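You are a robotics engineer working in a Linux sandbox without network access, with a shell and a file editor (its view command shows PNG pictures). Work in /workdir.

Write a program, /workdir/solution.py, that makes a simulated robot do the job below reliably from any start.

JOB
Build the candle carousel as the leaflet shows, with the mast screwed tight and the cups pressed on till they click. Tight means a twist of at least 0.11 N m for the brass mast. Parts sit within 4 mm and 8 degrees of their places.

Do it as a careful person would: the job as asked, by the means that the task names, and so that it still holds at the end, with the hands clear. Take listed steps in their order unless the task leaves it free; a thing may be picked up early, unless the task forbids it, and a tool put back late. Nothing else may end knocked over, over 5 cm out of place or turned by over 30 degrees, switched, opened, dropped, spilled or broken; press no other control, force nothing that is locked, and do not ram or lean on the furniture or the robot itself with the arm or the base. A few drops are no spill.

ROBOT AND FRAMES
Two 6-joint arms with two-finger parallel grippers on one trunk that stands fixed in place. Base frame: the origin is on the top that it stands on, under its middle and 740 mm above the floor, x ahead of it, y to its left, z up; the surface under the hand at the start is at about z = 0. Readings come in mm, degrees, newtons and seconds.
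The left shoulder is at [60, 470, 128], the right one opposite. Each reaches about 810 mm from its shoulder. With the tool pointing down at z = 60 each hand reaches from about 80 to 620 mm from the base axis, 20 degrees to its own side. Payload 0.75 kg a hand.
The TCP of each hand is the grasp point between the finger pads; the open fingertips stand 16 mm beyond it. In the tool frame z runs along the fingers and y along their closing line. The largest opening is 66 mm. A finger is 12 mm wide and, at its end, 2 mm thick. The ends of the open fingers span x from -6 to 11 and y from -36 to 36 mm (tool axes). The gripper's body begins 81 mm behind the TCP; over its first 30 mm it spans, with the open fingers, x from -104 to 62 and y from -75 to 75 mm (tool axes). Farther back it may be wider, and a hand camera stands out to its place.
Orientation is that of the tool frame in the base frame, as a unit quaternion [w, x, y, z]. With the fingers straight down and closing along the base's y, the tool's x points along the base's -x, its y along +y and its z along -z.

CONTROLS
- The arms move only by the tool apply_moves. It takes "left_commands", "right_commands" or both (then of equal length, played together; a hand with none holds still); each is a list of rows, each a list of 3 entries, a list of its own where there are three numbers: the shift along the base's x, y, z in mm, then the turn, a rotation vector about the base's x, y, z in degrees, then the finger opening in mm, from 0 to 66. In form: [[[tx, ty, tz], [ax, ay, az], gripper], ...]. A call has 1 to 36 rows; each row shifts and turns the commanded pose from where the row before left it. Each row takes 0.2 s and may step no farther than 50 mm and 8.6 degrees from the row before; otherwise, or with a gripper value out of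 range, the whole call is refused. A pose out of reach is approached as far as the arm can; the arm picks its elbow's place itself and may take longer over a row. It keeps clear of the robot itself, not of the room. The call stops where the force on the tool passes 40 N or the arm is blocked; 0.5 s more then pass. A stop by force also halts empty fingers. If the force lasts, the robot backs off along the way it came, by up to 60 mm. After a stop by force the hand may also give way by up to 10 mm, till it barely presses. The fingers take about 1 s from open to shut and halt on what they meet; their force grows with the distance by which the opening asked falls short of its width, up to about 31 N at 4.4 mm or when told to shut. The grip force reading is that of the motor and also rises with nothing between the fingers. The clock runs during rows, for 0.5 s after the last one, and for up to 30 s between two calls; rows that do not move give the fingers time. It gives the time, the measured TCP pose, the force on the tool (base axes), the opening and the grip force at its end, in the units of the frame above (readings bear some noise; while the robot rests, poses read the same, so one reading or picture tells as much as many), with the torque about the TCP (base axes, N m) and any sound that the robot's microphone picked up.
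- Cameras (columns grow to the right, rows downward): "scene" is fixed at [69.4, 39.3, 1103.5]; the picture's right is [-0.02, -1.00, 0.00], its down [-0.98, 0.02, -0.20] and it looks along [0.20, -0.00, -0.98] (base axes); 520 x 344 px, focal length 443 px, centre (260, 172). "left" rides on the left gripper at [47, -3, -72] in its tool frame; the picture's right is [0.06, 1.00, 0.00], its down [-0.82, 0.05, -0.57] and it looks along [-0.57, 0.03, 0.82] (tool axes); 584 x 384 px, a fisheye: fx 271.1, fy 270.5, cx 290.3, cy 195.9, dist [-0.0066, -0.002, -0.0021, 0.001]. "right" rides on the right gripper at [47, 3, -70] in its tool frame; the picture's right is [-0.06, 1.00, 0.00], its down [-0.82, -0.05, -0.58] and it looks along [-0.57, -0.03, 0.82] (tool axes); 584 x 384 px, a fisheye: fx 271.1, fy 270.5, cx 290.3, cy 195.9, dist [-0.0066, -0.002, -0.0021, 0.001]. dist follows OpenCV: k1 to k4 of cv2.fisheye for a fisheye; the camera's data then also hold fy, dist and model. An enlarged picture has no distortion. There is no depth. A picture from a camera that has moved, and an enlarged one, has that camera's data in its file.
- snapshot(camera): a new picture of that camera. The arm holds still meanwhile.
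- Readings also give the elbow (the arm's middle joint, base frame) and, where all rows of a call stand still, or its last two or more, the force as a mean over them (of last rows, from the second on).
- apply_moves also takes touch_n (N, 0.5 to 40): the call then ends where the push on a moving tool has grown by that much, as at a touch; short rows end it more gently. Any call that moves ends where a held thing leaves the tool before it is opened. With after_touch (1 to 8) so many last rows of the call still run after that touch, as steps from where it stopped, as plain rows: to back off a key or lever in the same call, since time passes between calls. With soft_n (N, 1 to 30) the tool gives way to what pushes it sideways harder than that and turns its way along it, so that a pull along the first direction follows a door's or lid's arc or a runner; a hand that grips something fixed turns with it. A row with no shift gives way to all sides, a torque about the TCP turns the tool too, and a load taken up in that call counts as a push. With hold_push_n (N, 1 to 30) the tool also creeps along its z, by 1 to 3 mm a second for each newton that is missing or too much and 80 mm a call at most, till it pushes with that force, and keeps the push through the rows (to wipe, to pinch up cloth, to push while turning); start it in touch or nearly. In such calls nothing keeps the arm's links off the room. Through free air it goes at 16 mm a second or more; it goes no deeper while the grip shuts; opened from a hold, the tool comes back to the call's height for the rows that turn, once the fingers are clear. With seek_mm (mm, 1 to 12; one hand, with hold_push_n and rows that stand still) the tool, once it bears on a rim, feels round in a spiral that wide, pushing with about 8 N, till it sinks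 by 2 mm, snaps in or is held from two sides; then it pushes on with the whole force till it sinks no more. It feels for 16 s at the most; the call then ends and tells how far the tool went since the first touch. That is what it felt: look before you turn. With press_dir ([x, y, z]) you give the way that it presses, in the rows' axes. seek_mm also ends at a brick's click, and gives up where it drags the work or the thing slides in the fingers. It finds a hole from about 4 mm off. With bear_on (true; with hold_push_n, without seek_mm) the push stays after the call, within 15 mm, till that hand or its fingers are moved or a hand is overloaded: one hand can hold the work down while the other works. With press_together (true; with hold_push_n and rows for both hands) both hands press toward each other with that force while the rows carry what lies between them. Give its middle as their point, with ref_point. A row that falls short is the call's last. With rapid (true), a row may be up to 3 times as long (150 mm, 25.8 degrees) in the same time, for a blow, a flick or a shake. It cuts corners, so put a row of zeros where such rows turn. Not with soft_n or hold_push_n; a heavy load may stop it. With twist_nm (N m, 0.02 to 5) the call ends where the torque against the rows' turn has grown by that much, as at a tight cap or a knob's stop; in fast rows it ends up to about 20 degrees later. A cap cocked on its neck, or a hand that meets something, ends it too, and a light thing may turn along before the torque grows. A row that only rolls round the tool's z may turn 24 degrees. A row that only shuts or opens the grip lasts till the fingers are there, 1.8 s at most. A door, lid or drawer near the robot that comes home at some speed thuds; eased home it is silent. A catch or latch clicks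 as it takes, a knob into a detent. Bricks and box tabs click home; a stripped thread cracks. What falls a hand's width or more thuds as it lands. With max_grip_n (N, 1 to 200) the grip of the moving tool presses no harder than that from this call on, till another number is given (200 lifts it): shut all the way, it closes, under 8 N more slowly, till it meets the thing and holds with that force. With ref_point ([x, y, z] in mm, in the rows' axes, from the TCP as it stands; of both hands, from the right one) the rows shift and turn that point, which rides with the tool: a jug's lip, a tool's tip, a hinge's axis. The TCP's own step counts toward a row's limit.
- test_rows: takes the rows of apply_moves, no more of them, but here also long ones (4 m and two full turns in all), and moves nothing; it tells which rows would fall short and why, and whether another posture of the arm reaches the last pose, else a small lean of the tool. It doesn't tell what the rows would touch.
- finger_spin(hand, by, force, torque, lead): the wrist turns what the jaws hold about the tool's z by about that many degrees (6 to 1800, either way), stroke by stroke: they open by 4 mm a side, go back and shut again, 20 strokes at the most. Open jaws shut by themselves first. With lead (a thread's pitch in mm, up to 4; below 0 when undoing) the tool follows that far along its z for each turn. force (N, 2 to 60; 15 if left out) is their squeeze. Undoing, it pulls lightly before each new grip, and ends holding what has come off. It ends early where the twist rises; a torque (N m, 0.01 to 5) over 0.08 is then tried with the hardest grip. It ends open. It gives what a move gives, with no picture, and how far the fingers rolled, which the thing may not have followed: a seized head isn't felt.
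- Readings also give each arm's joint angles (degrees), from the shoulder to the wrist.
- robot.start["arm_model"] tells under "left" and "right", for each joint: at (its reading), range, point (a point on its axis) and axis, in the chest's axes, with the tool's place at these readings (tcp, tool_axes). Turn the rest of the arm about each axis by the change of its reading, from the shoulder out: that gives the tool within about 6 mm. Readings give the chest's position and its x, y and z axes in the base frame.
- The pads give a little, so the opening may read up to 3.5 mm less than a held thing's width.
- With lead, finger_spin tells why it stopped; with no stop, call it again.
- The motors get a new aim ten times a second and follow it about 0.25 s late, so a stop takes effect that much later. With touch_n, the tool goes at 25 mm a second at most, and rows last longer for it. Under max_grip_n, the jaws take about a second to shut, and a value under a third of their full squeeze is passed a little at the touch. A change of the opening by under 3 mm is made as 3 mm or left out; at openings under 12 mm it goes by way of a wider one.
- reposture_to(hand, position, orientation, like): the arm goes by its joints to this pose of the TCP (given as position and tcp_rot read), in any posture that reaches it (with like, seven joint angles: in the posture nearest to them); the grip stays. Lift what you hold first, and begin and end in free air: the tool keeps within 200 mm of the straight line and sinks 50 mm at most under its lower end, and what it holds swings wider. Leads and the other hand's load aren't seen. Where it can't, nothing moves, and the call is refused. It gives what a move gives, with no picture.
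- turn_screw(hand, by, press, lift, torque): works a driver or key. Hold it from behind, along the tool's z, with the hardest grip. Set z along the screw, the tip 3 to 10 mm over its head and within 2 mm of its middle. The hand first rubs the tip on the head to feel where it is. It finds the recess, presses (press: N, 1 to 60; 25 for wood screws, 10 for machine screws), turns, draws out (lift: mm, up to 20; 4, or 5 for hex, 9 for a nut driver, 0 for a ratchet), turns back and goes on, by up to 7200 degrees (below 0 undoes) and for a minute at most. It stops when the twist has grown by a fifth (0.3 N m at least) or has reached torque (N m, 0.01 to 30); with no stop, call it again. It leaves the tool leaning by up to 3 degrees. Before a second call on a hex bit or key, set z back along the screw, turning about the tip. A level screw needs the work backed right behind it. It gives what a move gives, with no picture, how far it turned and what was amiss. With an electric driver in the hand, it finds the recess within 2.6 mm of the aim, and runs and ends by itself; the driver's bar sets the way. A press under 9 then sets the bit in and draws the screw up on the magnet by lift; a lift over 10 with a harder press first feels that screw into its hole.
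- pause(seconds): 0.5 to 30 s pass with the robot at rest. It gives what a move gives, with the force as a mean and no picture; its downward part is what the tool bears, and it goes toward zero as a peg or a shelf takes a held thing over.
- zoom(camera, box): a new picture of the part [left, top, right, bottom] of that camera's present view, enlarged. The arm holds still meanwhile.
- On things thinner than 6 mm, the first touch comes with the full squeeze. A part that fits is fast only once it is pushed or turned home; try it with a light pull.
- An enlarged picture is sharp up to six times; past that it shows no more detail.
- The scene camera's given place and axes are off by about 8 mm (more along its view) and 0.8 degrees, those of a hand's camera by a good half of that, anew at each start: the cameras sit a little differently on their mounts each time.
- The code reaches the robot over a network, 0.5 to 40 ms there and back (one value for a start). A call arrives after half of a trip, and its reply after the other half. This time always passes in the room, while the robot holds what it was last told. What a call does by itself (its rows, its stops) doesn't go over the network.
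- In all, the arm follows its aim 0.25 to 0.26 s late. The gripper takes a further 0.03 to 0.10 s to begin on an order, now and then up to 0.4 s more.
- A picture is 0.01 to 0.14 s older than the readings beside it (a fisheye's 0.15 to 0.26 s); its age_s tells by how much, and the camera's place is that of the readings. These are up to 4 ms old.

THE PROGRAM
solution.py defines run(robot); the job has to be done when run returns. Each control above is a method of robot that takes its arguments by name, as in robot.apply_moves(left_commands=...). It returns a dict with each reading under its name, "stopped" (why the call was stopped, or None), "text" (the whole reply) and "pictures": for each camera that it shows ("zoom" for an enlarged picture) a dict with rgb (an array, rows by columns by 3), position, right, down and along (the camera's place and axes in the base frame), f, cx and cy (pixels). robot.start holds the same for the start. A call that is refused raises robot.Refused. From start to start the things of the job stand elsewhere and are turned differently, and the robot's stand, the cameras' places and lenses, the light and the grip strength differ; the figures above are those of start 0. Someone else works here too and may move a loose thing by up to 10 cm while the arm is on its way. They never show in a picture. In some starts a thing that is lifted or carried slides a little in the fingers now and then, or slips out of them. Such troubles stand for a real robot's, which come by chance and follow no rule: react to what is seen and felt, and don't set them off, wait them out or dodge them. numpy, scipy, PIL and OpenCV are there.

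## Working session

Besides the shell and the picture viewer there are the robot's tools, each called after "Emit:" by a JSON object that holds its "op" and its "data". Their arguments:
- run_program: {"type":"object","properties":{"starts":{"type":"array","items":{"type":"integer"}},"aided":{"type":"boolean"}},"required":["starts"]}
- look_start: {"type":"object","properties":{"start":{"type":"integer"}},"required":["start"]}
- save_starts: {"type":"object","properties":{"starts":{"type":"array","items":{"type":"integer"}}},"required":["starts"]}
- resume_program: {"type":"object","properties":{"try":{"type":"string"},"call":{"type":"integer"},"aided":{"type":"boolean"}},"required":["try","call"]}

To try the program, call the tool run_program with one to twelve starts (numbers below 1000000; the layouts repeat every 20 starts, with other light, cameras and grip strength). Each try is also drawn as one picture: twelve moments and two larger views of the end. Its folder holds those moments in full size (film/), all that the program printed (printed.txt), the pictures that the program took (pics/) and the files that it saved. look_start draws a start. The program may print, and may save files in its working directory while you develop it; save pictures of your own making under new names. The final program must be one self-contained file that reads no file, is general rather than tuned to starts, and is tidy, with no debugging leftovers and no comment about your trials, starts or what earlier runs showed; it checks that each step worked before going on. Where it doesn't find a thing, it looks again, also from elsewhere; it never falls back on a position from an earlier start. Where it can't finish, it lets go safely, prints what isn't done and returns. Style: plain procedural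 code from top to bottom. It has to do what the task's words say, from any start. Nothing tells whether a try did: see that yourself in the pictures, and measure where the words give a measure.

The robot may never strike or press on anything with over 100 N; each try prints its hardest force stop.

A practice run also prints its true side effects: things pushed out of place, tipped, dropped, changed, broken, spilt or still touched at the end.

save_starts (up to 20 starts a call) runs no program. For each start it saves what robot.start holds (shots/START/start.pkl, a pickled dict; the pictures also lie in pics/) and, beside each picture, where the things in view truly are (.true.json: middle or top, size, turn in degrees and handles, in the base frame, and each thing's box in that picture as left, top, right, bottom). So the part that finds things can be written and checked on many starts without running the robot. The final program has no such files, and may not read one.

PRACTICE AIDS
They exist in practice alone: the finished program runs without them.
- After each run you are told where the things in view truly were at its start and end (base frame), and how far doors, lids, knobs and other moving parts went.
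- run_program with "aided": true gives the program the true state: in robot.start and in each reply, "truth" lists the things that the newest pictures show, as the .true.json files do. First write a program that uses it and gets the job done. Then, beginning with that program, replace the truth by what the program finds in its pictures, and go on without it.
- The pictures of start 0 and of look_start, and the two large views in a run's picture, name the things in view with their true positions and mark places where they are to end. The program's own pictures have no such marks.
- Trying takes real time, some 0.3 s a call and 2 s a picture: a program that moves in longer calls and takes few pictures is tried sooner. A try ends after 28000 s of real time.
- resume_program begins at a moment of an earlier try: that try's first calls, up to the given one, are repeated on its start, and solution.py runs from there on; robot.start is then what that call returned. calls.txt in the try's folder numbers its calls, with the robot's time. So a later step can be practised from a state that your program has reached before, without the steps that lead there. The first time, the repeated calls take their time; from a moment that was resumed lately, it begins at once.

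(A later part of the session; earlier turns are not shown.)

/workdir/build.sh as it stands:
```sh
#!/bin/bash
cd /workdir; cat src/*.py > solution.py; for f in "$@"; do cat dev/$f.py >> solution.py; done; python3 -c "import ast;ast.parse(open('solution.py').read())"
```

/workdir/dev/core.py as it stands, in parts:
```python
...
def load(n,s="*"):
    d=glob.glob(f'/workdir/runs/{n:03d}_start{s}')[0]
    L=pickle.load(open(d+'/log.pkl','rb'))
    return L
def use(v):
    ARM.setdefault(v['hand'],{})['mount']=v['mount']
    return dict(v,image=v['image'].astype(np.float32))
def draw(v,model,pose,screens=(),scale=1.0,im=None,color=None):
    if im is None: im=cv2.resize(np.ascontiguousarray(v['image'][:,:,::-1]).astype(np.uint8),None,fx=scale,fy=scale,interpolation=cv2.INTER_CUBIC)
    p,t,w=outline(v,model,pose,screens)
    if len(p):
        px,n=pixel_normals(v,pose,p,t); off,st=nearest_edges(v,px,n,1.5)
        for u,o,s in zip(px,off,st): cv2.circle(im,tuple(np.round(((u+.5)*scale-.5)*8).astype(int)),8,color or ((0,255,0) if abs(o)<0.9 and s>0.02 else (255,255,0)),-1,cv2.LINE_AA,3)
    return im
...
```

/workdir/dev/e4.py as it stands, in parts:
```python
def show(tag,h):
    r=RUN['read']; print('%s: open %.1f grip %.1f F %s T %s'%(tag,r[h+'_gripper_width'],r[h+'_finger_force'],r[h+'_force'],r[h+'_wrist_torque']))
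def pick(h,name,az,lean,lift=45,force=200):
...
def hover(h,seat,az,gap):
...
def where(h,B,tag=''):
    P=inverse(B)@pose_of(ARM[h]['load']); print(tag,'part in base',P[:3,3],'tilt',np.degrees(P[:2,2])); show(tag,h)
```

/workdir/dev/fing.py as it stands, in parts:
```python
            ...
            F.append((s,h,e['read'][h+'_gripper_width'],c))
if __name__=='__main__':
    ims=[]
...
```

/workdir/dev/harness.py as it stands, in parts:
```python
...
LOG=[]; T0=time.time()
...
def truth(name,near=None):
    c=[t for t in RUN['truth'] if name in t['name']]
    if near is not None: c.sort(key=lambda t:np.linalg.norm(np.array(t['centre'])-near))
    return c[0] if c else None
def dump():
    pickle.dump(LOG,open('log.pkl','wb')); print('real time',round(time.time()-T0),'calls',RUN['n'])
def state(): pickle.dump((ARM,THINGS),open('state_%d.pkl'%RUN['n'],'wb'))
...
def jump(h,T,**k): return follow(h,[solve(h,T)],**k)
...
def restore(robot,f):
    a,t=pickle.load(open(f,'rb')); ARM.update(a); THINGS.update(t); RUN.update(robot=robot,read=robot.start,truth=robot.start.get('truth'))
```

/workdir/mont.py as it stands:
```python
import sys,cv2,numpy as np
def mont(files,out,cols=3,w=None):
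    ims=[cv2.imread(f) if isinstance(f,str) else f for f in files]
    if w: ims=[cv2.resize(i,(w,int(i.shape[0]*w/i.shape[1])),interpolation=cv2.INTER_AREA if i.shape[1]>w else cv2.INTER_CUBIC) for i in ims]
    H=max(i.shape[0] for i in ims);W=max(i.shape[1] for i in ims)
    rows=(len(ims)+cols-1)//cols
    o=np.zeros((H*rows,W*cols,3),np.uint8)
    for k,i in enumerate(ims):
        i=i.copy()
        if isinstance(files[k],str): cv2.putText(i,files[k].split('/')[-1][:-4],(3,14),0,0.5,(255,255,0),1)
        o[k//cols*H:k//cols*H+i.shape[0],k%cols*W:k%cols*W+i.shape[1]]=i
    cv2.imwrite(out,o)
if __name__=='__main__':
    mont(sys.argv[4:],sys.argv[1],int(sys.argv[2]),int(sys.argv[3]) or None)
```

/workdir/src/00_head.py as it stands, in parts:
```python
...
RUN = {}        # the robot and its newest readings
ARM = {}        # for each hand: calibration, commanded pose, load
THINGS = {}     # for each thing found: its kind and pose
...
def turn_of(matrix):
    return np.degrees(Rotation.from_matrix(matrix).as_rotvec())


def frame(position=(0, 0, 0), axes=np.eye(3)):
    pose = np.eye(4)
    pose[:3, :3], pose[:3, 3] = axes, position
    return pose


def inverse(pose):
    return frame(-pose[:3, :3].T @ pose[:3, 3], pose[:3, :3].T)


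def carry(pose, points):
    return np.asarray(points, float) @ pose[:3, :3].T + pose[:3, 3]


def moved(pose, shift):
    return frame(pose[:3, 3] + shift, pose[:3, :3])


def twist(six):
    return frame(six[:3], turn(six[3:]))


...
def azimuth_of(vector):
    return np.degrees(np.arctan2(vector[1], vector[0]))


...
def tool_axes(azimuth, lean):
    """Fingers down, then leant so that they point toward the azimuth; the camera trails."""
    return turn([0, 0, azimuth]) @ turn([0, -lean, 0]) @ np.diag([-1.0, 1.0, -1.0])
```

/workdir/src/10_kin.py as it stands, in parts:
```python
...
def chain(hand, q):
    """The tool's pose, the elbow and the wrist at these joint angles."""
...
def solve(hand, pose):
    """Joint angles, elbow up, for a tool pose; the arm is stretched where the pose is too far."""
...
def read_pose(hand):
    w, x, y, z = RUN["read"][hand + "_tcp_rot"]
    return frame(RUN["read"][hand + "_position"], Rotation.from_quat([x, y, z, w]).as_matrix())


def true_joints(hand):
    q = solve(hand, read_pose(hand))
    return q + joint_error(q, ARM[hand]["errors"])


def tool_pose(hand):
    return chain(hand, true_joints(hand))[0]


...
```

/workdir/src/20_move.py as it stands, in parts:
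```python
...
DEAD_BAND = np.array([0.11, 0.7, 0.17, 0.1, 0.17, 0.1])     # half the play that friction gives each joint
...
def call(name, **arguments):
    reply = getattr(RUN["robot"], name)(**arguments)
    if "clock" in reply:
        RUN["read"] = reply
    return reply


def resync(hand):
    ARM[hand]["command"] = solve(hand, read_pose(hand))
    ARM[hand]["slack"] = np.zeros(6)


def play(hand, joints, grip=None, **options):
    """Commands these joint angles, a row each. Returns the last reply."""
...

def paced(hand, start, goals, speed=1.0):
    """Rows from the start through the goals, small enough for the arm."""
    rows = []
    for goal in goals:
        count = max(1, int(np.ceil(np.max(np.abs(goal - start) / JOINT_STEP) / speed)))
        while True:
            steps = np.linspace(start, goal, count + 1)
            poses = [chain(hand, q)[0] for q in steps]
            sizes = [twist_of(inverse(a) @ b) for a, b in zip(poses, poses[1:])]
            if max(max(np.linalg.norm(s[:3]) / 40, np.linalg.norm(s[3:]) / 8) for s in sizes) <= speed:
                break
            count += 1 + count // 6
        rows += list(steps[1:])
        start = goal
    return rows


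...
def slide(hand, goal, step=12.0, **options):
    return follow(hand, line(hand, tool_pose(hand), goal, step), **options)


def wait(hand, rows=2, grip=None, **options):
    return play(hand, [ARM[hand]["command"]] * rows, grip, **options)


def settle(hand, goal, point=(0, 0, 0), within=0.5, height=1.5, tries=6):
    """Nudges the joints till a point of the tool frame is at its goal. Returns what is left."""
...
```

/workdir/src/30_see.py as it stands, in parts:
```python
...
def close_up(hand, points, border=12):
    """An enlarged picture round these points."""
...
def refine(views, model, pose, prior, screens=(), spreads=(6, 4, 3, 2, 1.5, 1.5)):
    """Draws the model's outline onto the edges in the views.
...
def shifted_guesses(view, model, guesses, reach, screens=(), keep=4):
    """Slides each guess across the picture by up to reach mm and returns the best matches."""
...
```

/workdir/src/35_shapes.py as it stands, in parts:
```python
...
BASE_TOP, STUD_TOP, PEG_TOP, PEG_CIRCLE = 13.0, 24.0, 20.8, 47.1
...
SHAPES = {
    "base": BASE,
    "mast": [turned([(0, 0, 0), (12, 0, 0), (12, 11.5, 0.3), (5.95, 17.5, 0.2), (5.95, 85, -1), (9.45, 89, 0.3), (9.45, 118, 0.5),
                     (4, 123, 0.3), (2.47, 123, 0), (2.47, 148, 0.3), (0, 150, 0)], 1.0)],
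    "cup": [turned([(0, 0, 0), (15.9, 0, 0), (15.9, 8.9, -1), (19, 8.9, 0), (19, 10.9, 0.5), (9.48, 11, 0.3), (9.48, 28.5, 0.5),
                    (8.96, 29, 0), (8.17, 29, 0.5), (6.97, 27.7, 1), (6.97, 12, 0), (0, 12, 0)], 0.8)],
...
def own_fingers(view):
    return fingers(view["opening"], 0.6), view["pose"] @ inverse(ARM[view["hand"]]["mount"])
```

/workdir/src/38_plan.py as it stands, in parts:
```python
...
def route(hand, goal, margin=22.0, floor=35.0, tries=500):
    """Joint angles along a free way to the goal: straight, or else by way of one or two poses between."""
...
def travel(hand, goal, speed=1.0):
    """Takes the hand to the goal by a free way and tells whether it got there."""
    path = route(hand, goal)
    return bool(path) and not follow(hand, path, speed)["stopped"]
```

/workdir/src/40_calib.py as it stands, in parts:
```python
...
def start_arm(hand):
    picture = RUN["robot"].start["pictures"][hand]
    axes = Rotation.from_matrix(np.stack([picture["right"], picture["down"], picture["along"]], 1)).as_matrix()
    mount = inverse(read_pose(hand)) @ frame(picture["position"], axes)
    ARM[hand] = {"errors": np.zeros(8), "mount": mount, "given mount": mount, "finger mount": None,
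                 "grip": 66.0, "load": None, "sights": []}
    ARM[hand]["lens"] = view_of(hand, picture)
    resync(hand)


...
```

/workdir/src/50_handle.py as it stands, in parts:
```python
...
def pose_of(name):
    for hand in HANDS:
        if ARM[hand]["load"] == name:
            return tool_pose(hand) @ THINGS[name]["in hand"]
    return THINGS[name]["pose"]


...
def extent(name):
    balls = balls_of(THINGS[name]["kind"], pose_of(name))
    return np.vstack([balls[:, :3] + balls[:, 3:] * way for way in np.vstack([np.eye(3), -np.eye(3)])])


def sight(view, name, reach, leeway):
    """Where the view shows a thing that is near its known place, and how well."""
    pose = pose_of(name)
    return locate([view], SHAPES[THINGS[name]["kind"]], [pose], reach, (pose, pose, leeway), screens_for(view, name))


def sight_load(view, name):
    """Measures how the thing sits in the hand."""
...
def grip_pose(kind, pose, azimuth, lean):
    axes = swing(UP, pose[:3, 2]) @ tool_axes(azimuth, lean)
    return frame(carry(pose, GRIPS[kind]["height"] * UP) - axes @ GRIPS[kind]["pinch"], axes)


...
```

View /workdir/runs/013_start12/film.png

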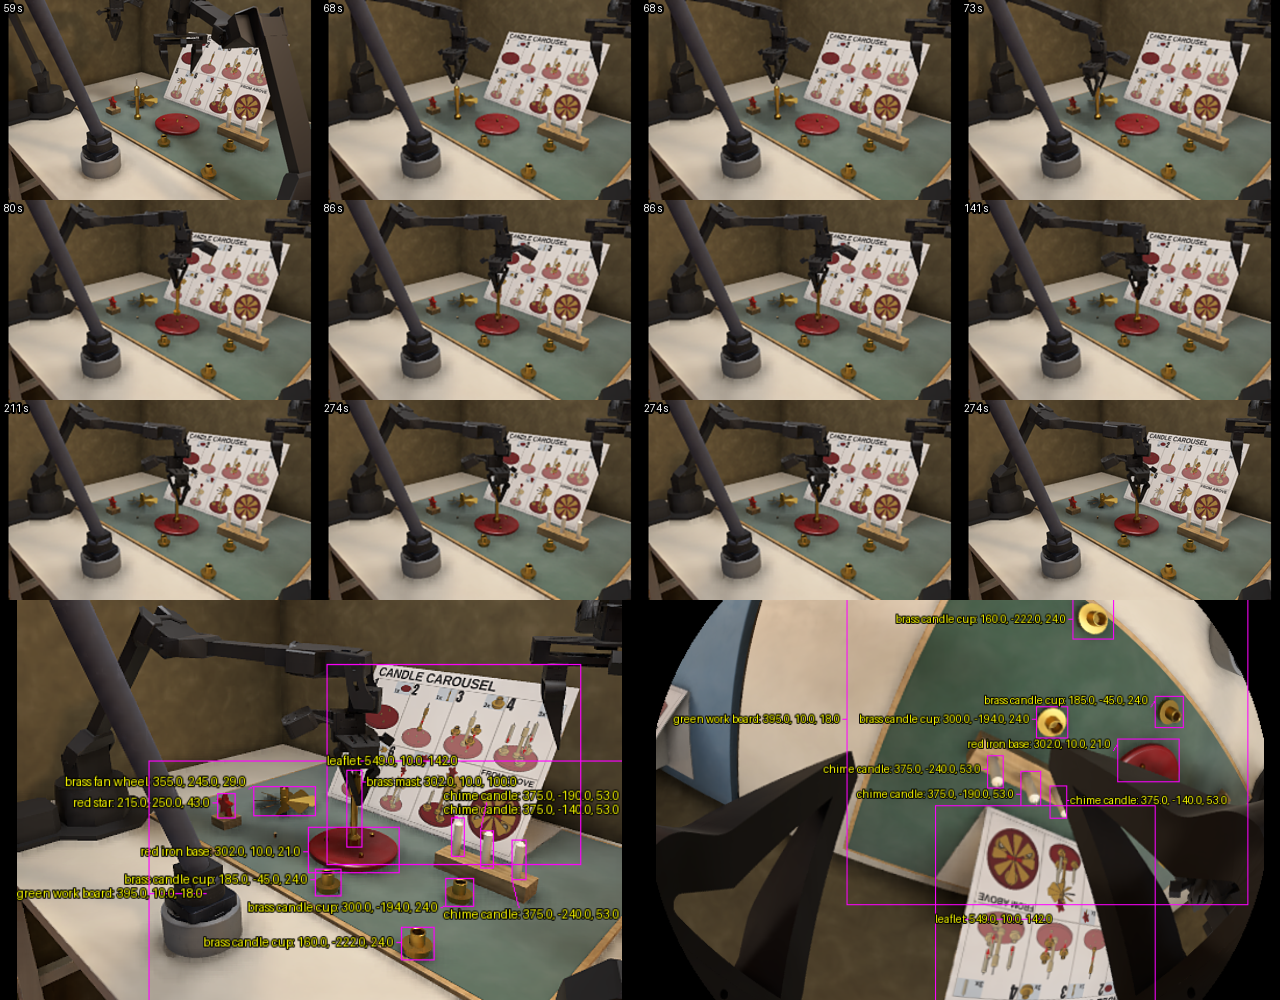

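```bash
cd /workdir; cat > dev/x.py <<'EOF'
def measure(h,tag):
    q=ARM[h]['command'].copy(); out=[]
    for d in (-90,90,0):
        play(h,paced(h,ARM[h]['command'],[q+[0,0,0,0,0,d]])); out.append(read_pose(h))
    c=chain(h,q)[0]
    print(tag,'z change over 180',np.degrees(out[1][:3,2]-out[0][:3,2]),'tcp change',out[1][:3,3]-out[0][:3,3],'read-cmd',out[2][:3,3]-c[:3,3],turn_of(out[2][:3,:3]@c[:3,:3].T))
def repo(h,T):
    x,y,z,w=Rotation.from_matrix(T[:3,:3]).as_quat()
    t=RUN['read']['clock']
    r=call('reposture_to',hand=h,position=T[:3,3].tolist(),orientation=[w,x,y,z],like=RUN['read'][h+'_joint angles']); ARM[h]['command']=solve(h,T)
    print('repo',read_pose(h)[:3,3]-T[:3,3],r['clock']-t)
def run(robot):
    restore(robot,'/workdir/runs/010_start12/state_50.pkl')
    h='right'; T=frame([280,-250,220],tool_axes(45,0))
    jump(h,T); measure(h,'first')
    repo(h,T); measure(h,'reposture')
    repo(h,T); measure(h,'reposture again')
    p=read_pose(h); r=wait(h,4,hold_push_n=6,press_dir=[0,0,-1]); print('pushed',read_pose(h)[:3,3]-p[:3,3]); p=read_pose(h); wait(h,3); print('after',read_pose(h)[:3,3]-p[:3,3]); measure(h,'push')
    repo(h,T)
    r=slide(h,moved(tool_pose(h),[0,20,-30]),touch_n=0.5); print(r['stopped']); p=read_pose(h); wait(h,3); print('after',read_pose(h)[:3,3]-p[:3,3]); measure(h,'touch')
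    repo(h,T)
    p=read_pose(h); r=wait(h,3,hold_push_n=10,press_dir=[0,0,-1],seek_mm=3); print('pushed',read_pose(h)[:3,3]-p[:3,3]); p=read_pose(h); wait(h,3); print('after',read_pose(h)[:3,3]-p[:3,3]); measure(h,'seek')
EOF
./build.sh harness e4 x; python3 - <<'EOF'
import pickle,numpy as np
for s in range(20):
    d=pickle.load(open(f'/workdir/shots/{s}/start.pkl','rb'))
    print(s,d['left_tcp_rot'],d['right_tcp_rot'],np.round(d['left_position']),np.round(d['right_position']),np.round(d['pictures']['scene']['position']))
EOF
```

```text
0 [-0.006, 0.0, 1.0, 0.002] [-0.006, -0.001, 1.0, -0.003] [395. 470. 203.] [ 267. -354.  312.] [  69.   39. 1104.]
1 [-0.004, 0.002, 1.0, 0.008] [-0.006, -0.002, 1.0, -0.005] [288.   1. 222.] [ 334. -251.  255.] [ -456. -1348.   831.]
2 [-0.004, 0.002, 1.0, 0.006] [-0.004, -0.003, 1.0, -0.006] [321. 148. 249.] [ 332. -119.  224.] [-216. -572.  432.]
3 [-0.004, 0.003, 1.0, 0.006] [-0.005, -0.002, 1.0, -0.005] [340.  93. 223.] [ 339. -244.  254.] [ -246. -1055.   475.]
4 [-0.005, 0.002, 1.0, 0.007] [-0.004, -0.003, 1.0, -0.005] [328. 131. 247.] [339. -96. 223.] [  18.  171. 1015.]
5 [-0.005, 0.003, 1.0, 0.007] [-0.005, -0.003, 1.0, -0.004] [348.  54. 223.] [ 279. -216.  299.] [  49. -770.  424.]
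6 [-0.005, 0.003, 1.0, 0.006] [-0.003, -0.003, 1.0, -0.005] [329. 126. 252.] [ 267. -109.  276.] [-79.  18. 654.]
7 [-0.004, 0.002, 1.0, 0.007] [-0.005, -0.003, 1.0, -0.003] [350.  46. 223.] [ 287. -206.  304.] [-368. -475.  529.]
8 [-0.004, 0.002, 1.0, 0.006] [-0.004, -0.003, 1.0, -0.006] [334. 111. 223.] [ 316. -158.  224.] [-318. -536.  314.]
9 [-0.005, 0.003, 1.0, 0.007] [-0.004, -0.002, 1.0, -0.004] [350.  42. 222.] [ 328. -259.  225.] [ 48. 156. 985.]
10 [-0.004, 0.002, 1.0, 0.007] [-0.003, -0.003, 1.0, -0.007] [339.  96. 224.] [ 264. -115.  282.] [ -25.  193. 1000.]
11 [-0.004, 0.002, 1.0, 0.006] [-0.004, -0.003, 1.0, -0.004] [340.  96. 247.] [ 330. -256.  250.] [-292.  514.  472.]
12 [-0.004, 0.003, 1.0, 0.006] [-0.005, -0.002, 1.0, -0.005] [344.  77. 223.] [ 358. -214.  225.] [-308. -519.  424.]
13 [-0.004, 0.002, 1.0, 0.008] [-0.006, -0.002, 1.0, -0.002] [288.  11. 222.] [ 340. -362.  300.] [  53. -818.  409.]
14 [-0.005, 0.003, 1.0, 0.006] [-0.007, -0.002, 1.0, -0.004] [341.  88. 223.] [ 384. -281.  224.] [  79. -747.  404.]
15 [-0.004, 0.003, 1.0, 0.006] [-0.004, -0.003, 1.0, -0.005] [278.  75. 268.] [ 316. -156.  224.] [-331. -915.  523.]
16 [-0.005, 0.003, 1.0, 0.007] [-0.005, -0.002, 1.0, -0.004] [346.  66. 223.] [ 325. -262.  225.] [-136.  174.  996.]
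17 [-0.005, 0.003, 1.0, 0.007] [-0.004, -0.003, 1.0, -0.005] [334. 111. 223.] [ 315. -159.  224.] [ -894. -2306.   916.]
18 [-0.004, 0.002, 1.0, 0.006] [-0.004, -0.002, 1.0, -0.005] [316. 156. 224.] [ 318. -153.  224.] [  82. -712.  402.]
19 [-0.005, 0.004, 1.0, 0.007] [-0.006, -0.002, 1.0, -0.004] [336. 107. 223.] [ 396. -267.  224.] [-302. -543.  447.]
```

Emit:
{"op": "resume_program", "data": {"try": "runs/010_start12", "call": 50, "aided": true}}

```text
start 12: the program ran to its end; ended at 154 s after 29 calls; force stops 0; side effects: none; picture: runs/014_start12/film.png
truly, at the start (base frame, mm): chime candle middle [375.0, -140.0, 53.0], turned -90.0 degrees; chime candle middle [375.0, -190.0, 53.0], turned -90.0 degrees; chime candle middle [375.0, -240.0, 53.0], turned -90.0 degrees; brass fan wheel middle [355.0, 245.0, 29.0], turned -90.0 degrees; red star middle [215.0, 250.0, 43.0], turned -90.0 degrees; brass mast middle [245.0, 145.0, 84.0], turned -90.0 degrees; brass candle cup middle [300.0, -194.0, 24.0], turned 49.0 degrees; brass candle cup middle [160.0, -222.0, 24.0], turned -33.0 degrees; brass candle cup middle [185.0, -45.0, 24.0], turned 60.0 degrees; red iron base middle [305.0, 10.0, 21.0], turned -90.0 degrees; green work board middle [395.0, 10.0, 18.0], turned -90.0 degrees; leaflet middle [549.0, 10.0, 142.0], turned -90.0 degrees
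truly, at the end (base frame, mm): chime candle middle [375.0, -140.0, 53.0], turned -90.0 degrees; chime candle middle [375.0, -190.0, 53.0], turned -90.0 degrees; chime candle middle [375.0, -240.0, 53.0], turned -90.0 degrees; brass fan wheel middle [355.0, 245.0, 29.0], turned -90.0 degrees; red star middle [215.0, 250.0, 43.0], turned -90.0 degrees; brass mast middle [245.0, 145.0, 84.0], turned -90.0 degrees; brass candle cup middle [300.0, -194.0, 24.0], turned 49.0 degrees; brass candle cup middle [160.0, -222.0, 24.0], turned -33.0 degrees; brass candle cup middle [185.0, -45.0, 24.0], turned 60.0 degrees; red iron base middle [305.0, 10.0, 21.0], turned -90.0 degrees; green work board middle [395.0, 10.0, 18.0], turned -90.0 degrees; leaflet middle [549.0, 10.0, 142.0], turned -90.0 degrees
first z change over 180 [ 1.34 -0.69  0.08] tcp change [ 0.   1.3 -3.7] read-cmd [-0.87 -0.84  0.58] [-0.06  0.74 -0.11]
repo [-2.3 -2.5 -5.6] 0.8000000000000114
reposture z change over 180 [ 0.11 -0.04 -0.  ] tcp change [ 0.4 -0.5  0.1] read-cmd [-1.1 -1.5 -4.4] [-0.67  0.72 -0.44]
repo [-1.  -1.4 -4.4] 0.7000000000000028
reposture again z change over 180 [ 0.2   0.16 -0.  ] tcp change [0.7 0.7 0.4] read-cmd [-0.5 -0.8 -3.9] [-0.52  0.65 -0.23]
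pushed [ 0.8  0.6 -7.3]
after [ 0.   0.  -0.3]
push z change over 180 [ 0.11 -0.05 -0.  ] tcp change [ 0.5 -0.4 -1.8] read-cmd [  0.1  -1.  -14.8] [-0.52  0.65 -0.48]
repo [-0.7 -1.7 -8.2] 0.7999999999999972
   [19 apply_moves] stopped in row 1 (right hand): the force on the tool changed by as much as was asked; the commanded pose now lies on the row's line, as far along as the tool got ["stopped in row 1 (right hand): the force on the tool changed by as much as was asked; the commanded pose now lies on the row's line, as far along as the tool got"]
stopped in row 1 (right hand): the force on the tool changed by as much as was asked; the commanded pose now lies on the row's line, as far along as the tool got
after [-0.3 -0.3  0.1]
touch z change over 180 [ 1.33 -1.3   0.  ] tcp change [0.6 0.4 0. ] read-cmd [0.4 0.6 0.8] [-0.2   0.16 -0.51]
repo [-0.2  0.7 -6.5] 0.7999999999999972
pushed [ -0.8  -1.  -75.4]
after [-0.1 -0.1 -0.2]
seek z change over 180 [ 0.97 -1.27  0.01] tcp change [-1.   0.2 -0.9] read-cmd [ 0.5 -0.2 -2.9] [-0.26  0.02 -0.36]
```

```bash
cd /workdir; python3 - <<'EOF'
s=open('src/20_move.py').read()
i=s.index('def resync'); j=s.index('def paced')
s=s[:i]+'''def anchor(hand):
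    """Tells the arm its whole pose anew, in free air, since rows only ever add to the last command."""
    arm = ARM[hand]
    pose = chain(hand, arm["command"])[0]
    x, y, z, w = Rotation.from_matrix(pose[:3, :3]).as_quat()
    call("reposture_to", hand=hand, position=pose[:3, 3].tolist(), orientation=[w, x, y, z], like=RUN["read"][hand + "_joint angles"])
    arm["anchored"] = True


def play(hand, joints, grip=None, **options):
    """Commands these joint angles, a row each. Returns the last reply."""
    arm = ARM[hand]
    if grip is not None:
        arm["grip"] = float(grip)
    for first in range(0, len(joints), 36):
        way, was = np.array([arm["command"], *joints[first:first + 36]]), read_pose(hand)
        poses = [chain(hand, q)[0] for q in way]
        rows = [[(b[:3, 3] - a[:3, 3]).round(3).tolist(), turn_of(b[:3, :3] @ a[:3, :3].T).round(3).tolist(), arm["grip"]]
                for a, b in zip(poses, poses[1:])]
        reply = call("apply_moves", **{hand + "_commands": rows}, **options)
        for step in np.diff(way, axis=0):
            arm["slack"] = np.clip(arm["slack"] + step, -DEAD_BAND, DEAD_BAND)
        arm["command"] = way[-1]
        if reply["stopped"]:
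            along = np.linspace(way[:-1], way[1:], 20).reshape(-1, 6)
            reached = way[0] + solve(hand, read_pose(hand)) - solve(hand, was)
            arm["command"] = along[np.linalg.norm(along - reached, axis=1).argmin()]
        if reply["stopped"] or "hold_push_n" in options:
            pose = chain(hand, arm["command"])[0]
            crept = read_pose(hand)[:3, 3] - was[:3, 3] - (pose[:3, 3] - poses[0][:3, 3])
            arm.update(command=solve(hand, moved(pose, crept)), anchored=False)
        if reply["stopped"]:
            break
    return reply


'''+s[j:]
s=s.replace('''            if max(max(np.linalg.norm(s[:3]) / 40, np.linalg.norm(s[3:]) / 8) for s in sizes) <= speed:''','''            if max(max(np.linalg.norm(s[:3]) / 40, np.linalg.norm(s[3:]) / 8) for s in sizes) <= speed:''')
open('src/20_move.py','w').write(s)
s=open('src/40_calib.py').read()
s=s.replace('''"grip": 66.0, "load": None, "sights": []}''','''"command": solve(hand, read_pose(hand)), "slack": np.zeros(6), "anchored": False,
                 "grip": 66.0, "load": None, "sights": []}''').replace("    resync(hand)\n","")
open('src/40_calib.py','w').write(s)
s=open('src/38_plan.py').read()
s=s.replace('''    path = route(hand, goal)
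    return''','''    if not ARM[hand].get("anchored"):
        anchor(hand)
    path = route(hand, goal)
    return''')
open('src/38_plan.py','w').write(s)
EOF
cat >> dev/e4.py <<'EOF'
def roll(h,by,step=20,**k):
    n=int(np.ceil(abs(by)/step)); q=ARM[h]['command']
    return play(h,[q+[0,0,0,0,0,by*i/n] for i in range(1,n+1)],**k)
def tz(h): return round(float(np.dot(RUN['read'][h+'_wrist_torque'],read_pose(h)[:3,2])),3)
EOF
cat > dev/x.py <<'EOF'
def run(robot):
    restore(robot,'/workdir/runs/010_start12/state_50.pkl')
    h='left'
    pick(h,'mast',-60,0,lift=40)
    B=hover(h,[0,0,STUD_TOP],10,4); THINGS['base']['pose']=B
    where(h,B)
    r=wait(h,4,hold_push_n=6,press_dir=[0,0,-1]); where(h,B)
    s=sight_load(close_up(h,extent('mast')),'mast'); where(h,B,'%.2f'%s); state()
    for i in range(7):
        a=true_joints(h)[5]; p0=tool_pose(h)
        r=roll(h,150-ARM[h]['command'][5],12,twist_nm=0.06); print('rolled',true_joints(h)[5]-a,'tz',tz(h),'tcp',tool_pose(h)[:3,3]-p0[:3,3]); show('',h)
        s=sight_load(close_up(h,extent('mast')),'mast'); print('in hand',THINGS['mast']['in hand'][:3,3],'%.2f'%s,truth('mast'),truth('base'))
        if r['stopped']: break
        THINGS['mast']['pose']=pose_of('mast'); ARM[h]['load']=None
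        wait(h,1,32); roll(h,-150-ARM[h]['command'][5]); print('free tz',tz(h))
        p,s=sight(close_up(h,extent('mast')),'mast',4,[3,3,3,1,1,1]); THINGS['mast']['pose']=p; print('free mast',(inverse(B)@p)[:3,3],np.degrees(p[:2,2]),'%.2f'%s)
        G=grip_pose('mast',frame(carry(p,[0,0,96])-[0,0,96]),azimuth_of(tool_pose(h)[:3,1])-90,0)
        print('settle',settle(h,G,(0,0,12),0.5,3))
        THINGS['mast']['in hand']=inverse(tool_pose(h))@p; ARM[h]['load']='mast'
        wait(h,1,0,max_grip_n=15); wait(h,1); show('shut',h)
    state(); dump()
EOF
./build.sh harness e4 x
```

```text
(no output)
```

Emit:
{"op": "resume_program", "data": {"try": "runs/010_start12", "call": 50, "aided": true}}

```text
start 12: the program ran to its end; ended at 182 s after 79 calls; force stops 0; side effects: carousel mast is still touched; picture: runs/015_start12/film.png
truly, at the start (base frame, mm): chime candle middle [375.0, -140.0, 53.0], turned -90.0 degrees; chime candle middle [375.0, -190.0, 53.0], turned -90.0 degrees; chime candle middle [375.0, -240.0, 53.0], turned -90.0 degrees; brass fan wheel middle [355.0, 245.0, 29.0], turned -90.0 degrees; red star middle [215.0, 250.0, 43.0], turned -90.0 degrees; brass mast middle [245.0, 145.0, 84.0], turned -90.0 degrees; brass candle cup middle [300.0, -194.0, 24.0], turned 49.0 degrees; brass candle cup middle [160.0, -222.0, 24.0], turned -33.0 degrees; brass candle cup middle [185.0, -45.0, 24.0], turned 60.0 degrees; red iron base middle [305.0, 10.0, 21.0], turned -90.0 degrees; green work board middle [395.0, 10.0, 18.0], turned -90.0 degrees; leaflet middle [549.0, 10.0, 142.0], turned -90.0 degrees
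truly, at the end (base frame, mm): chime candle middle [375.0, -140.0, 53.0], turned -90.0 degrees; chime candle middle [375.0, -190.0, 53.0], turned -90.0 degrees; chime candle middle [375.0, -240.0, 53.0], turned -90.0 degrees; brass fan wheel middle [355.0, 245.0, 29.0], turned -90.0 degrees; red star middle [215.0, 250.0, 43.0], turned -90.0 degrees; brass mast middle [299.0, 9.0, 98.0], turned -13.0 degrees; brass candle cup middle [300.0, -194.0, 24.0], turned 49.0 degrees; brass candle cup middle [160.0, -222.0, 24.0], turned -33.0 degrees; brass candle cup middle [185.0, -45.0, 24.0], turned 59.0 degrees; red iron base middle [299.0, 9.0, 21.0], turned -95.0 degrees; green work board middle [395.0, 10.0, 18.0], turned -90.0 degrees; leaflet middle [549.0, 10.0, 142.0], turned -90.0 degrees
.5, 0.3] T [-0.04, 0.0, 0.0]
rolled 299.5173479418344 tz -0.04 tcp [-0.4  -0.31 -0.8 ]
: open 18.6 grip 16.0 F [0.1, 1.6, -1.1] T [0.08, -0.06, 0.04]
in hand [  0.25  -2.4  110.2 ] 0.87 {'name': 'brass mast', 'centre': [299.0, 9.0, 100.0], 'size': [24.0, 24.0, 150.0], 'yaw': -119.0, 'tilt': 0, 'foot_top_z': [25.0, 175.0]} {'name': 'red iron base', 'centre': [299.0, 9.0, 21.0], 'size': [150.0, 150.0, 24.0], 'yaw': -95.0, 'tilt': 0, 'foot_top_z': [9.0, 33.0]}
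free tz -0.031
free mast [-6.02 -0.78 16.38] [-0.11 -0.08] 0.85
settle [-0.32  0.35 -0.22]
shut: open 18.6 grip 12.7 F [-1.0, 3.9, 0.5] T [-0.19, -0.13, -0.02]
rolled 299.52543406988013 tz -0.07 tcp [ 0.   0.2 -0.1]
: open 18.6 grip 12.4 F [-3.8, 8.2, -1.6] T [-0.11, -0.11, 0.07]
in hand [  0.22  -2.44 109.52] 0.86 {'name': 'brass mast', 'centre': [299.0, 9.0, 99.0], 'size': [24.0, 24.0, 150.0], 'yaw': -58.0, 'tilt': 0, 'foot_top_z': [24.0, 174.0]} {'name': 'red iron base', 'centre': [299.0, 9.0, 21.0], 'size': [150.0, 150.0, 24.0], 'yaw': -95.0, 'tilt': 0, 'foot_top_z': [9.0, 33.0]}
free tz -0.01
free mast [-6.09 -0.95 15.71] [-0.09 -0.11] 0.85
settle [ 0.28  0.31 -1.67]
shut: open 18.3 grip 15.2 F [-2.0, 3.9, -0.5] T [-0.09, -0.07, 0.04]
rolled 299.66539308523005 tz -0.06 tcp [ 0.    0.1  -0.19]
: open 18.6 grip 16.5 F [-0.5, 1.9, 0.6] T [0.17, -0.1, 0.06]
in hand [  0.15  -2.35 111.04] 0.85 {'name': 'brass mast', 'centre': [299.0, 9.0, 98.0], 'size': [24.0, 24.0, 150.0], 'yaw': 2.0, 'tilt': 0, 'foot_top_z': [23.0, 173.0]} {'name': 'red iron base', 'centre': [299.0, 9.0, 21.0], 'size': [150.0, 150.0, 24.0], 'yaw': -95.0, 'tilt': 0, 'foot_top_z': [9.0, 33.0]}
free tz -0.011
free mast [-6.11 -0.94 14.67] [-0.1  -0.06] 0.85
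settle [-0.06 -0.01 -2.61]
shut: open 18.3 grip 15.9 F [-2.3, 4.3, 0.6] T [-0.24, -0.26, -0.01]
   [78 apply_moves] stopped in row 3 (left hand): the torque grew by the amount asked; the commanded pose is now the measured one ['stopped in row 3 (left hand): the torque grew by the amount asked; the commanded pose is now the measured one']
rolled 18.583133283981624 tz 0.171 tcp [ 0.29  0.3  -0.01]
: open 18.6 grip 15.8 F [0.9, -2.2, 1.3] T [0.15, 0.07, -0.17]
in hand [ -1.5   -0.64 110.74] 0.90 {'name': 'brass mast', 'centre': [299.0, 9.0, 98.0], 'size': [24.0, 24.0, 150.0], 'yaw': -13.0, 'tilt': 0, 'foot_top_z': [23.0, 173.0]} {'name': 'red iron base', 'centre': [299.0, 9.0, 21.0], 'size': [150.0, 150.0, 24.0], 'yaw': -95.0, 'tilt': 0, 'foot_top_z': [9.0, 33.0]}
real time 200 calls 79
```

```bash
cd /workdir; cat runs/015_start12/printed.txt | sed -e "s/'size': \[[^]]*\], //g; s/'name': //g" | head -40; ls runs/015_start12
```

```text
travel True
sight [-0.72 -0.18  0.96  0.03  0.01 -0.  ] 0.81
settle [ 0.31  0.06 -0.01]
sight [ 0.2   0.16 -0.01  0.12 -0.12 -0.  ] 0.85
before [ -0.03   0.82 108.01  89.71 155.92  -0.49]
shut: open 18.3 grip 32.4 F [-2.3, 5.1, 0.1] T [-0.16, -0.15, -0.03]
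shut   [ -0.22   1.03 108.65  89.62 155.78  -0.7 ] 0.88
lifted: open 18.3 grip 31.7 F [0.3, -1.4, -6.4] T [-0.23, -0.13, 0.02]
lifted [ -1.09   0.92 108.61  89.41 155.42  -0.21] 0.88
travel True
hover  [ -1.07   0.89 108.59  89.42 155.43  -0.19] 0.86
base [ 0.44  0.14  0.35 -0.01  0.01  0.06] 0.91
settle [-1.6   1.98 -2.78]
 part in base [ 1.6  -1.98 30.78] tilt [-0.28  0.66]
: open 18.3 grip 31.3 F [2.8, -5.4, -1.8] T [-0.1, -0.07, -0.02]
 part in base [ 1.28 -0.89 20.06] tilt [-0.26  0.43]
: open 18.3 grip 32.0 F [6.1, -10.2, 0.5] T [0.26, 0.14, 0.01]
0.87 part in base [ 0.07 -0.18 20.02] tilt [0.45 0.02]
0.87: open 18.3 grip 32.0 F [6.1, -10.2, 0.5] T [0.26, 0.14, 0.01]
rolled 219.85274486410418 tz -0.012 tcp [-1.31  0.38 -1.6 ]
: open 18.3 grip 32.0 F [-3.6, 7.4, -11.0] T [-0.14, -0.15, 0.01]
in hand [  0.04  -1.39 108.33] 0.45 {'brass mast', 'centre': [305.0, 10.0, 102.0], 'yaw': 121.0, 'tilt': 0, 'foot_top_z': [27.0, 177.0]} {'red iron base', 'centre': [305.0, 10.0, 21.0], 'yaw': -90.0, 'tilt': 0, 'foot_top_z': [9.0, 33.0]}
free tz 0.027
free mast [-0.31 -0.08 17.49] [0.05 1.05] 0.55
settle [ 0.02 -0.24 -2.15]
shut: open 18.6 grip 12.5 F [-1.8, 4.0, -1.4] T [-0.22, -0.18, 0.02]
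rolled 299.4708941494217 tz -0.003 tcp [-8.82 -3.79 -0.48]
: open 18.3 grip 15.4 F [-0.4, -4.3, 0.7] T [-0.07, -0.15, 0.0]
in hand [  5.07  -1.33 110.08] 0.86 {'brass mast', 'centre': [299.0, 9.0, 101.0], 'yaw': -180.0, 'tilt': 0, 'foot_top_z': [26.0, 176.0]} {'red iron base', 'centre': [299.0, 9.0, 21.0], 'yaw': -95.0, 'tilt': 0, 'foot_top_z': [9.0, 33.0]}
free tz -0.047
free mast [-5.85 -1.03 17.01] [-0.17 -0.06] 0.88
settle [-0.1  -0.19 -1.89]
shut: open 18.3 grip 15.2 F [-1.0, 0.5, 0.3] T [-0.04, 0.0, 0.0]
rolled 299.5173479418344 tz -0.04 tcp [-0.4  -0.31 -0.8 ]
: open 18.6 grip 16.0 F [0.1, 1.6, -1.1] T [0.08, -0.06, 0.04]
in hand [  0.25  -2.4  110.2 ] 0.87 {'brass mast', 'centre': [299.0, 9.0, 100.0], 'yaw': -119.0, 'tilt': 0, 'foot_top_z': [25.0, 175.0]} {'red iron base', 'centre': [299.0, 9.0, 21.0], 'yaw': -95.0, 'tilt': 0, 'foot_top_z': [9.0, 33.0]}
free tz -0.031
free mast [-6.02 -0.78 16.38] [-0.11 -0.08] 0.85
settle [-0.32  0.35 -0.22]
shut: open 18.6 grip 12.7 F [-1.0, 3.9, 0.5] T [-0.19, -0.13, -0.02]
calls.txt
film
film.png
log.pkl
pics
printed.txt
solution.py
state_32.pkl
state_79.pkl
```

```bash
cd /workdir/dev; cat > v.py <<'EOF'
from core import *
def vw(run,start,idx,out='a',cols=4,w=480,names=None):
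    L=load(run,start); ims=[]
    for i in idx:
        if i>=len(L): break
        v=use(L[i]); nxt=L[min(i+1,len(L)-1)]
        im=np.ascontiguousarray(L[i]['image'][:,:,::-1])
        for name,pose,sup in L[i].get('fits',[]):
            im=draw(v,SHAPES[name.split()[0]],pose,[own_fingers(v)],im=im); cv2.putText(im,'%s %.2f'%(name,sup),(5,575-28*[f[0] for f in L[i]['fits']].index(name)),0,.9,(255,255,0),2)
        cv2.putText(im,'%d n%d %s'%(i,v['n'],v['tag']),(5,28),0,.9,(255,255,0),2); ims.append(im)
    mont(ims,'../view/%s.png'%out,cols,w); print(len(L))
if __name__=='__main__':
    vw(int(sys.argv[1]),sys.argv[2],eval(sys.argv[3]),cols=int(sys.argv[4]) if len(sys.argv)>4 else 4,w=int(sys.argv[5]) if len(sys.argv)>5 else 440)
EOF
python3 v.py 15 12 "range(1,13)"; cat >> harness.py <<'EOF'
_locate=locate
def locate(views,model,*a,**k):
    r=_locate(views,model,*a,**k)
    kind=[n for n,m in SHAPES.items() if m is model]
    for e in LOG[-8:]:
        if kind and any(e['joints'] is v['joints'] for v in views): e.setdefault('fits',[]).append((kind[0],r[0],r[1]))
    return r
EOF
```

```text
18
```

View /workdir/view/a.png

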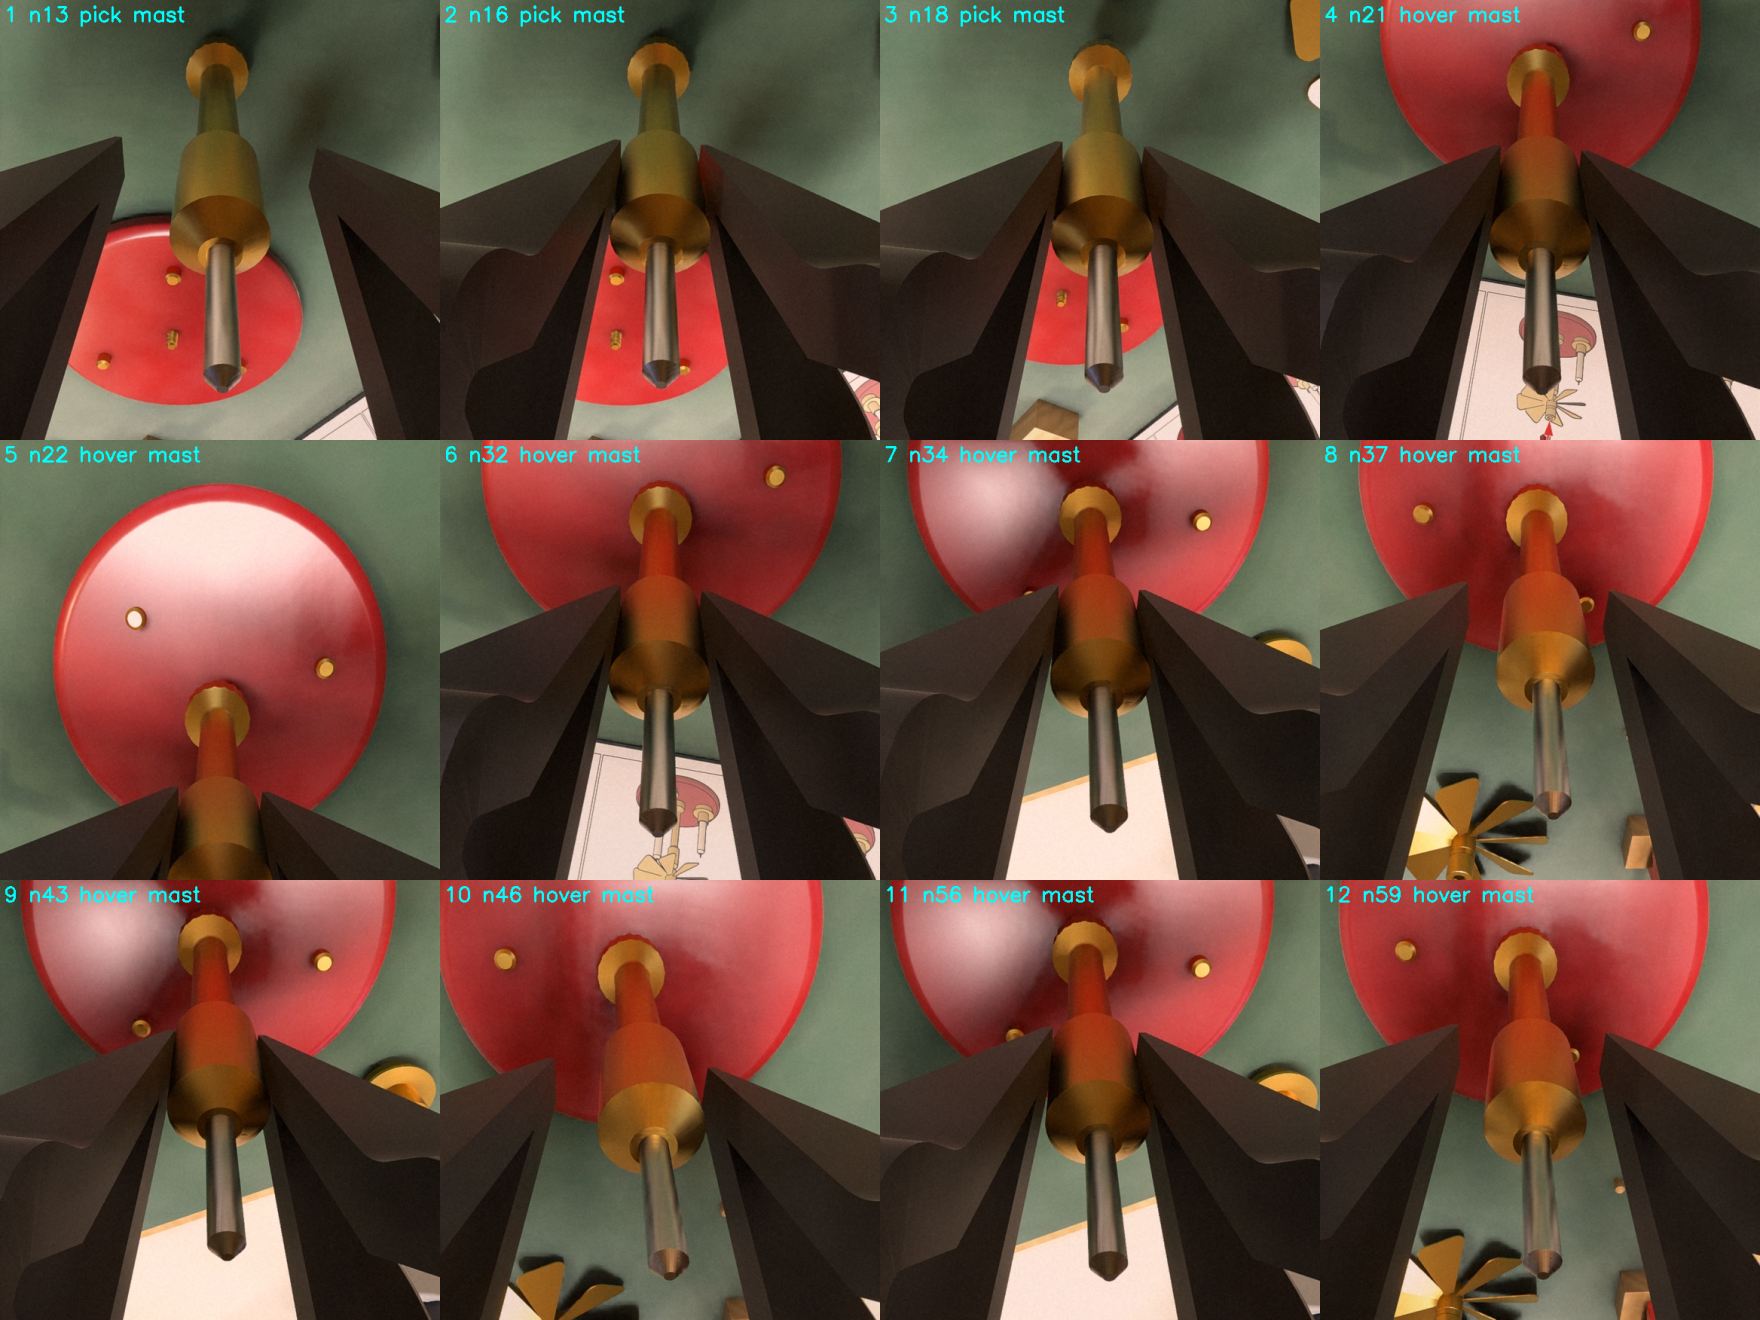

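```bash
cd /workdir; python3 - <<'EOF'
s=open('src/30_see.py').read()
i=s.index('def locate')
s=s[:i]+'''def locate(views, model, guesses, reach, prior, screens=(), good=0.78, rounds=4):
    """The best pose near the guesses, and its support."""
    pivot, _, leeway = prior
    chance = np.random.default_rng(0)
    starts, best = guesses[:1] + shifted_guesses(views[0], model, guesses, reach, screens, 3), (guesses[0], 0.0)
    for _ in range(rounds):
        fits = [refine(views, model, pose, prior, screens, (12, 7, 4, 2.5)) for pose in starts]
        fit = refine(views, model, max(fits, key=lambda fit: fit[1])[0], prior, screens, (4, 2.5, 1.5, 1.5))
        best = max(best, fit, key=lambda fit: fit[1])
        if best[1] > good:
            break
        shaken = [pivot @ twist(chance.normal(size=6) * np.minimum(leeway, 4) * 0.7) @ inverse(pivot) @ pose
                  for pose in [best[0], guesses[0]] * 4]
        starts = shaken[:3] + shifted_guesses(views[0], model, shaken, reach, screens, 3)
    return best


'''
open('src/30_see.py','w').write(s)
EOF
cat > dev/x.py <<'EOF'
def run(robot):
    restore(robot,'/workdir/runs/015_start12/state_32.pkl')
    h='left'; B=THINGS['base']['pose']
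    for i in range(3):
        a=true_joints(h)[5]; p0=tool_pose(h)
        while ARM[h]['command'][5]<149:
            r=roll(h,min(48,150-ARM[h]['command'][5]),12,twist_nm=0.06); print('  ',round(true_joints(h)[5]),'tz',tz(h),'tcp',tool_pose(h)[:3,3]-p0[:3,3],np.degrees(tool_pose(h)[:2,2]),RUN['read'][h+'_force'],RUN['read'][h+'_joint angles'])
        s=sight_load(close_up(h,extent('mast')),'mast'); print('in hand',carry(THINGS['mast']['in hand'],[0,0,96]),THINGS['mast']['in hand'][:3,3],'%.2f'%s,truth('base')['centre'],truth('base')['yaw'])
        if r['stopped']: break
        THINGS['mast']['pose']=pose_of('mast'); ARM[h]['load']=None
        wait(h,1,32); roll(h,-150-ARM[h]['command'][5]); print('free tz',tz(h))
        p,s=sight(close_up(h,extent('mast')),'mast',4,[3,3,3,1,1,1]); THINGS['mast']['pose']=p; print('free mast',(inverse(B)@p)[:3,3],np.degrees(p[:2,2]),'%.2f'%s)
        G=grip_pose('mast',frame(carry(p,[0,0,96])-[0,0,96]),azimuth_of(tool_pose(h)[:3,1])-90,0)
        for k in range(4): print('settle',settle(h,G,(0,0,12),0.5,3,1),np.degrees(tool_pose(h)[:2,2]),ARM[h]['command']-true_joints(h))
        THINGS['mast']['in hand']=inverse(tool_pose(h))@p; ARM[h]['load']='mast'
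        wait(h,1,0,max_grip_n=15); wait(h,1); show('shut',h)
        s=sight_load(close_up(h,extent('mast')),'mast'); print('in hand',carry(THINGS['mast']['in hand'],[0,0,96]),THINGS['mast']['in hand'][:3,3],'%.2f'%s)
    state(); dump()
EOF
./build.sh harness e4 x
```

```text
(no output)
```

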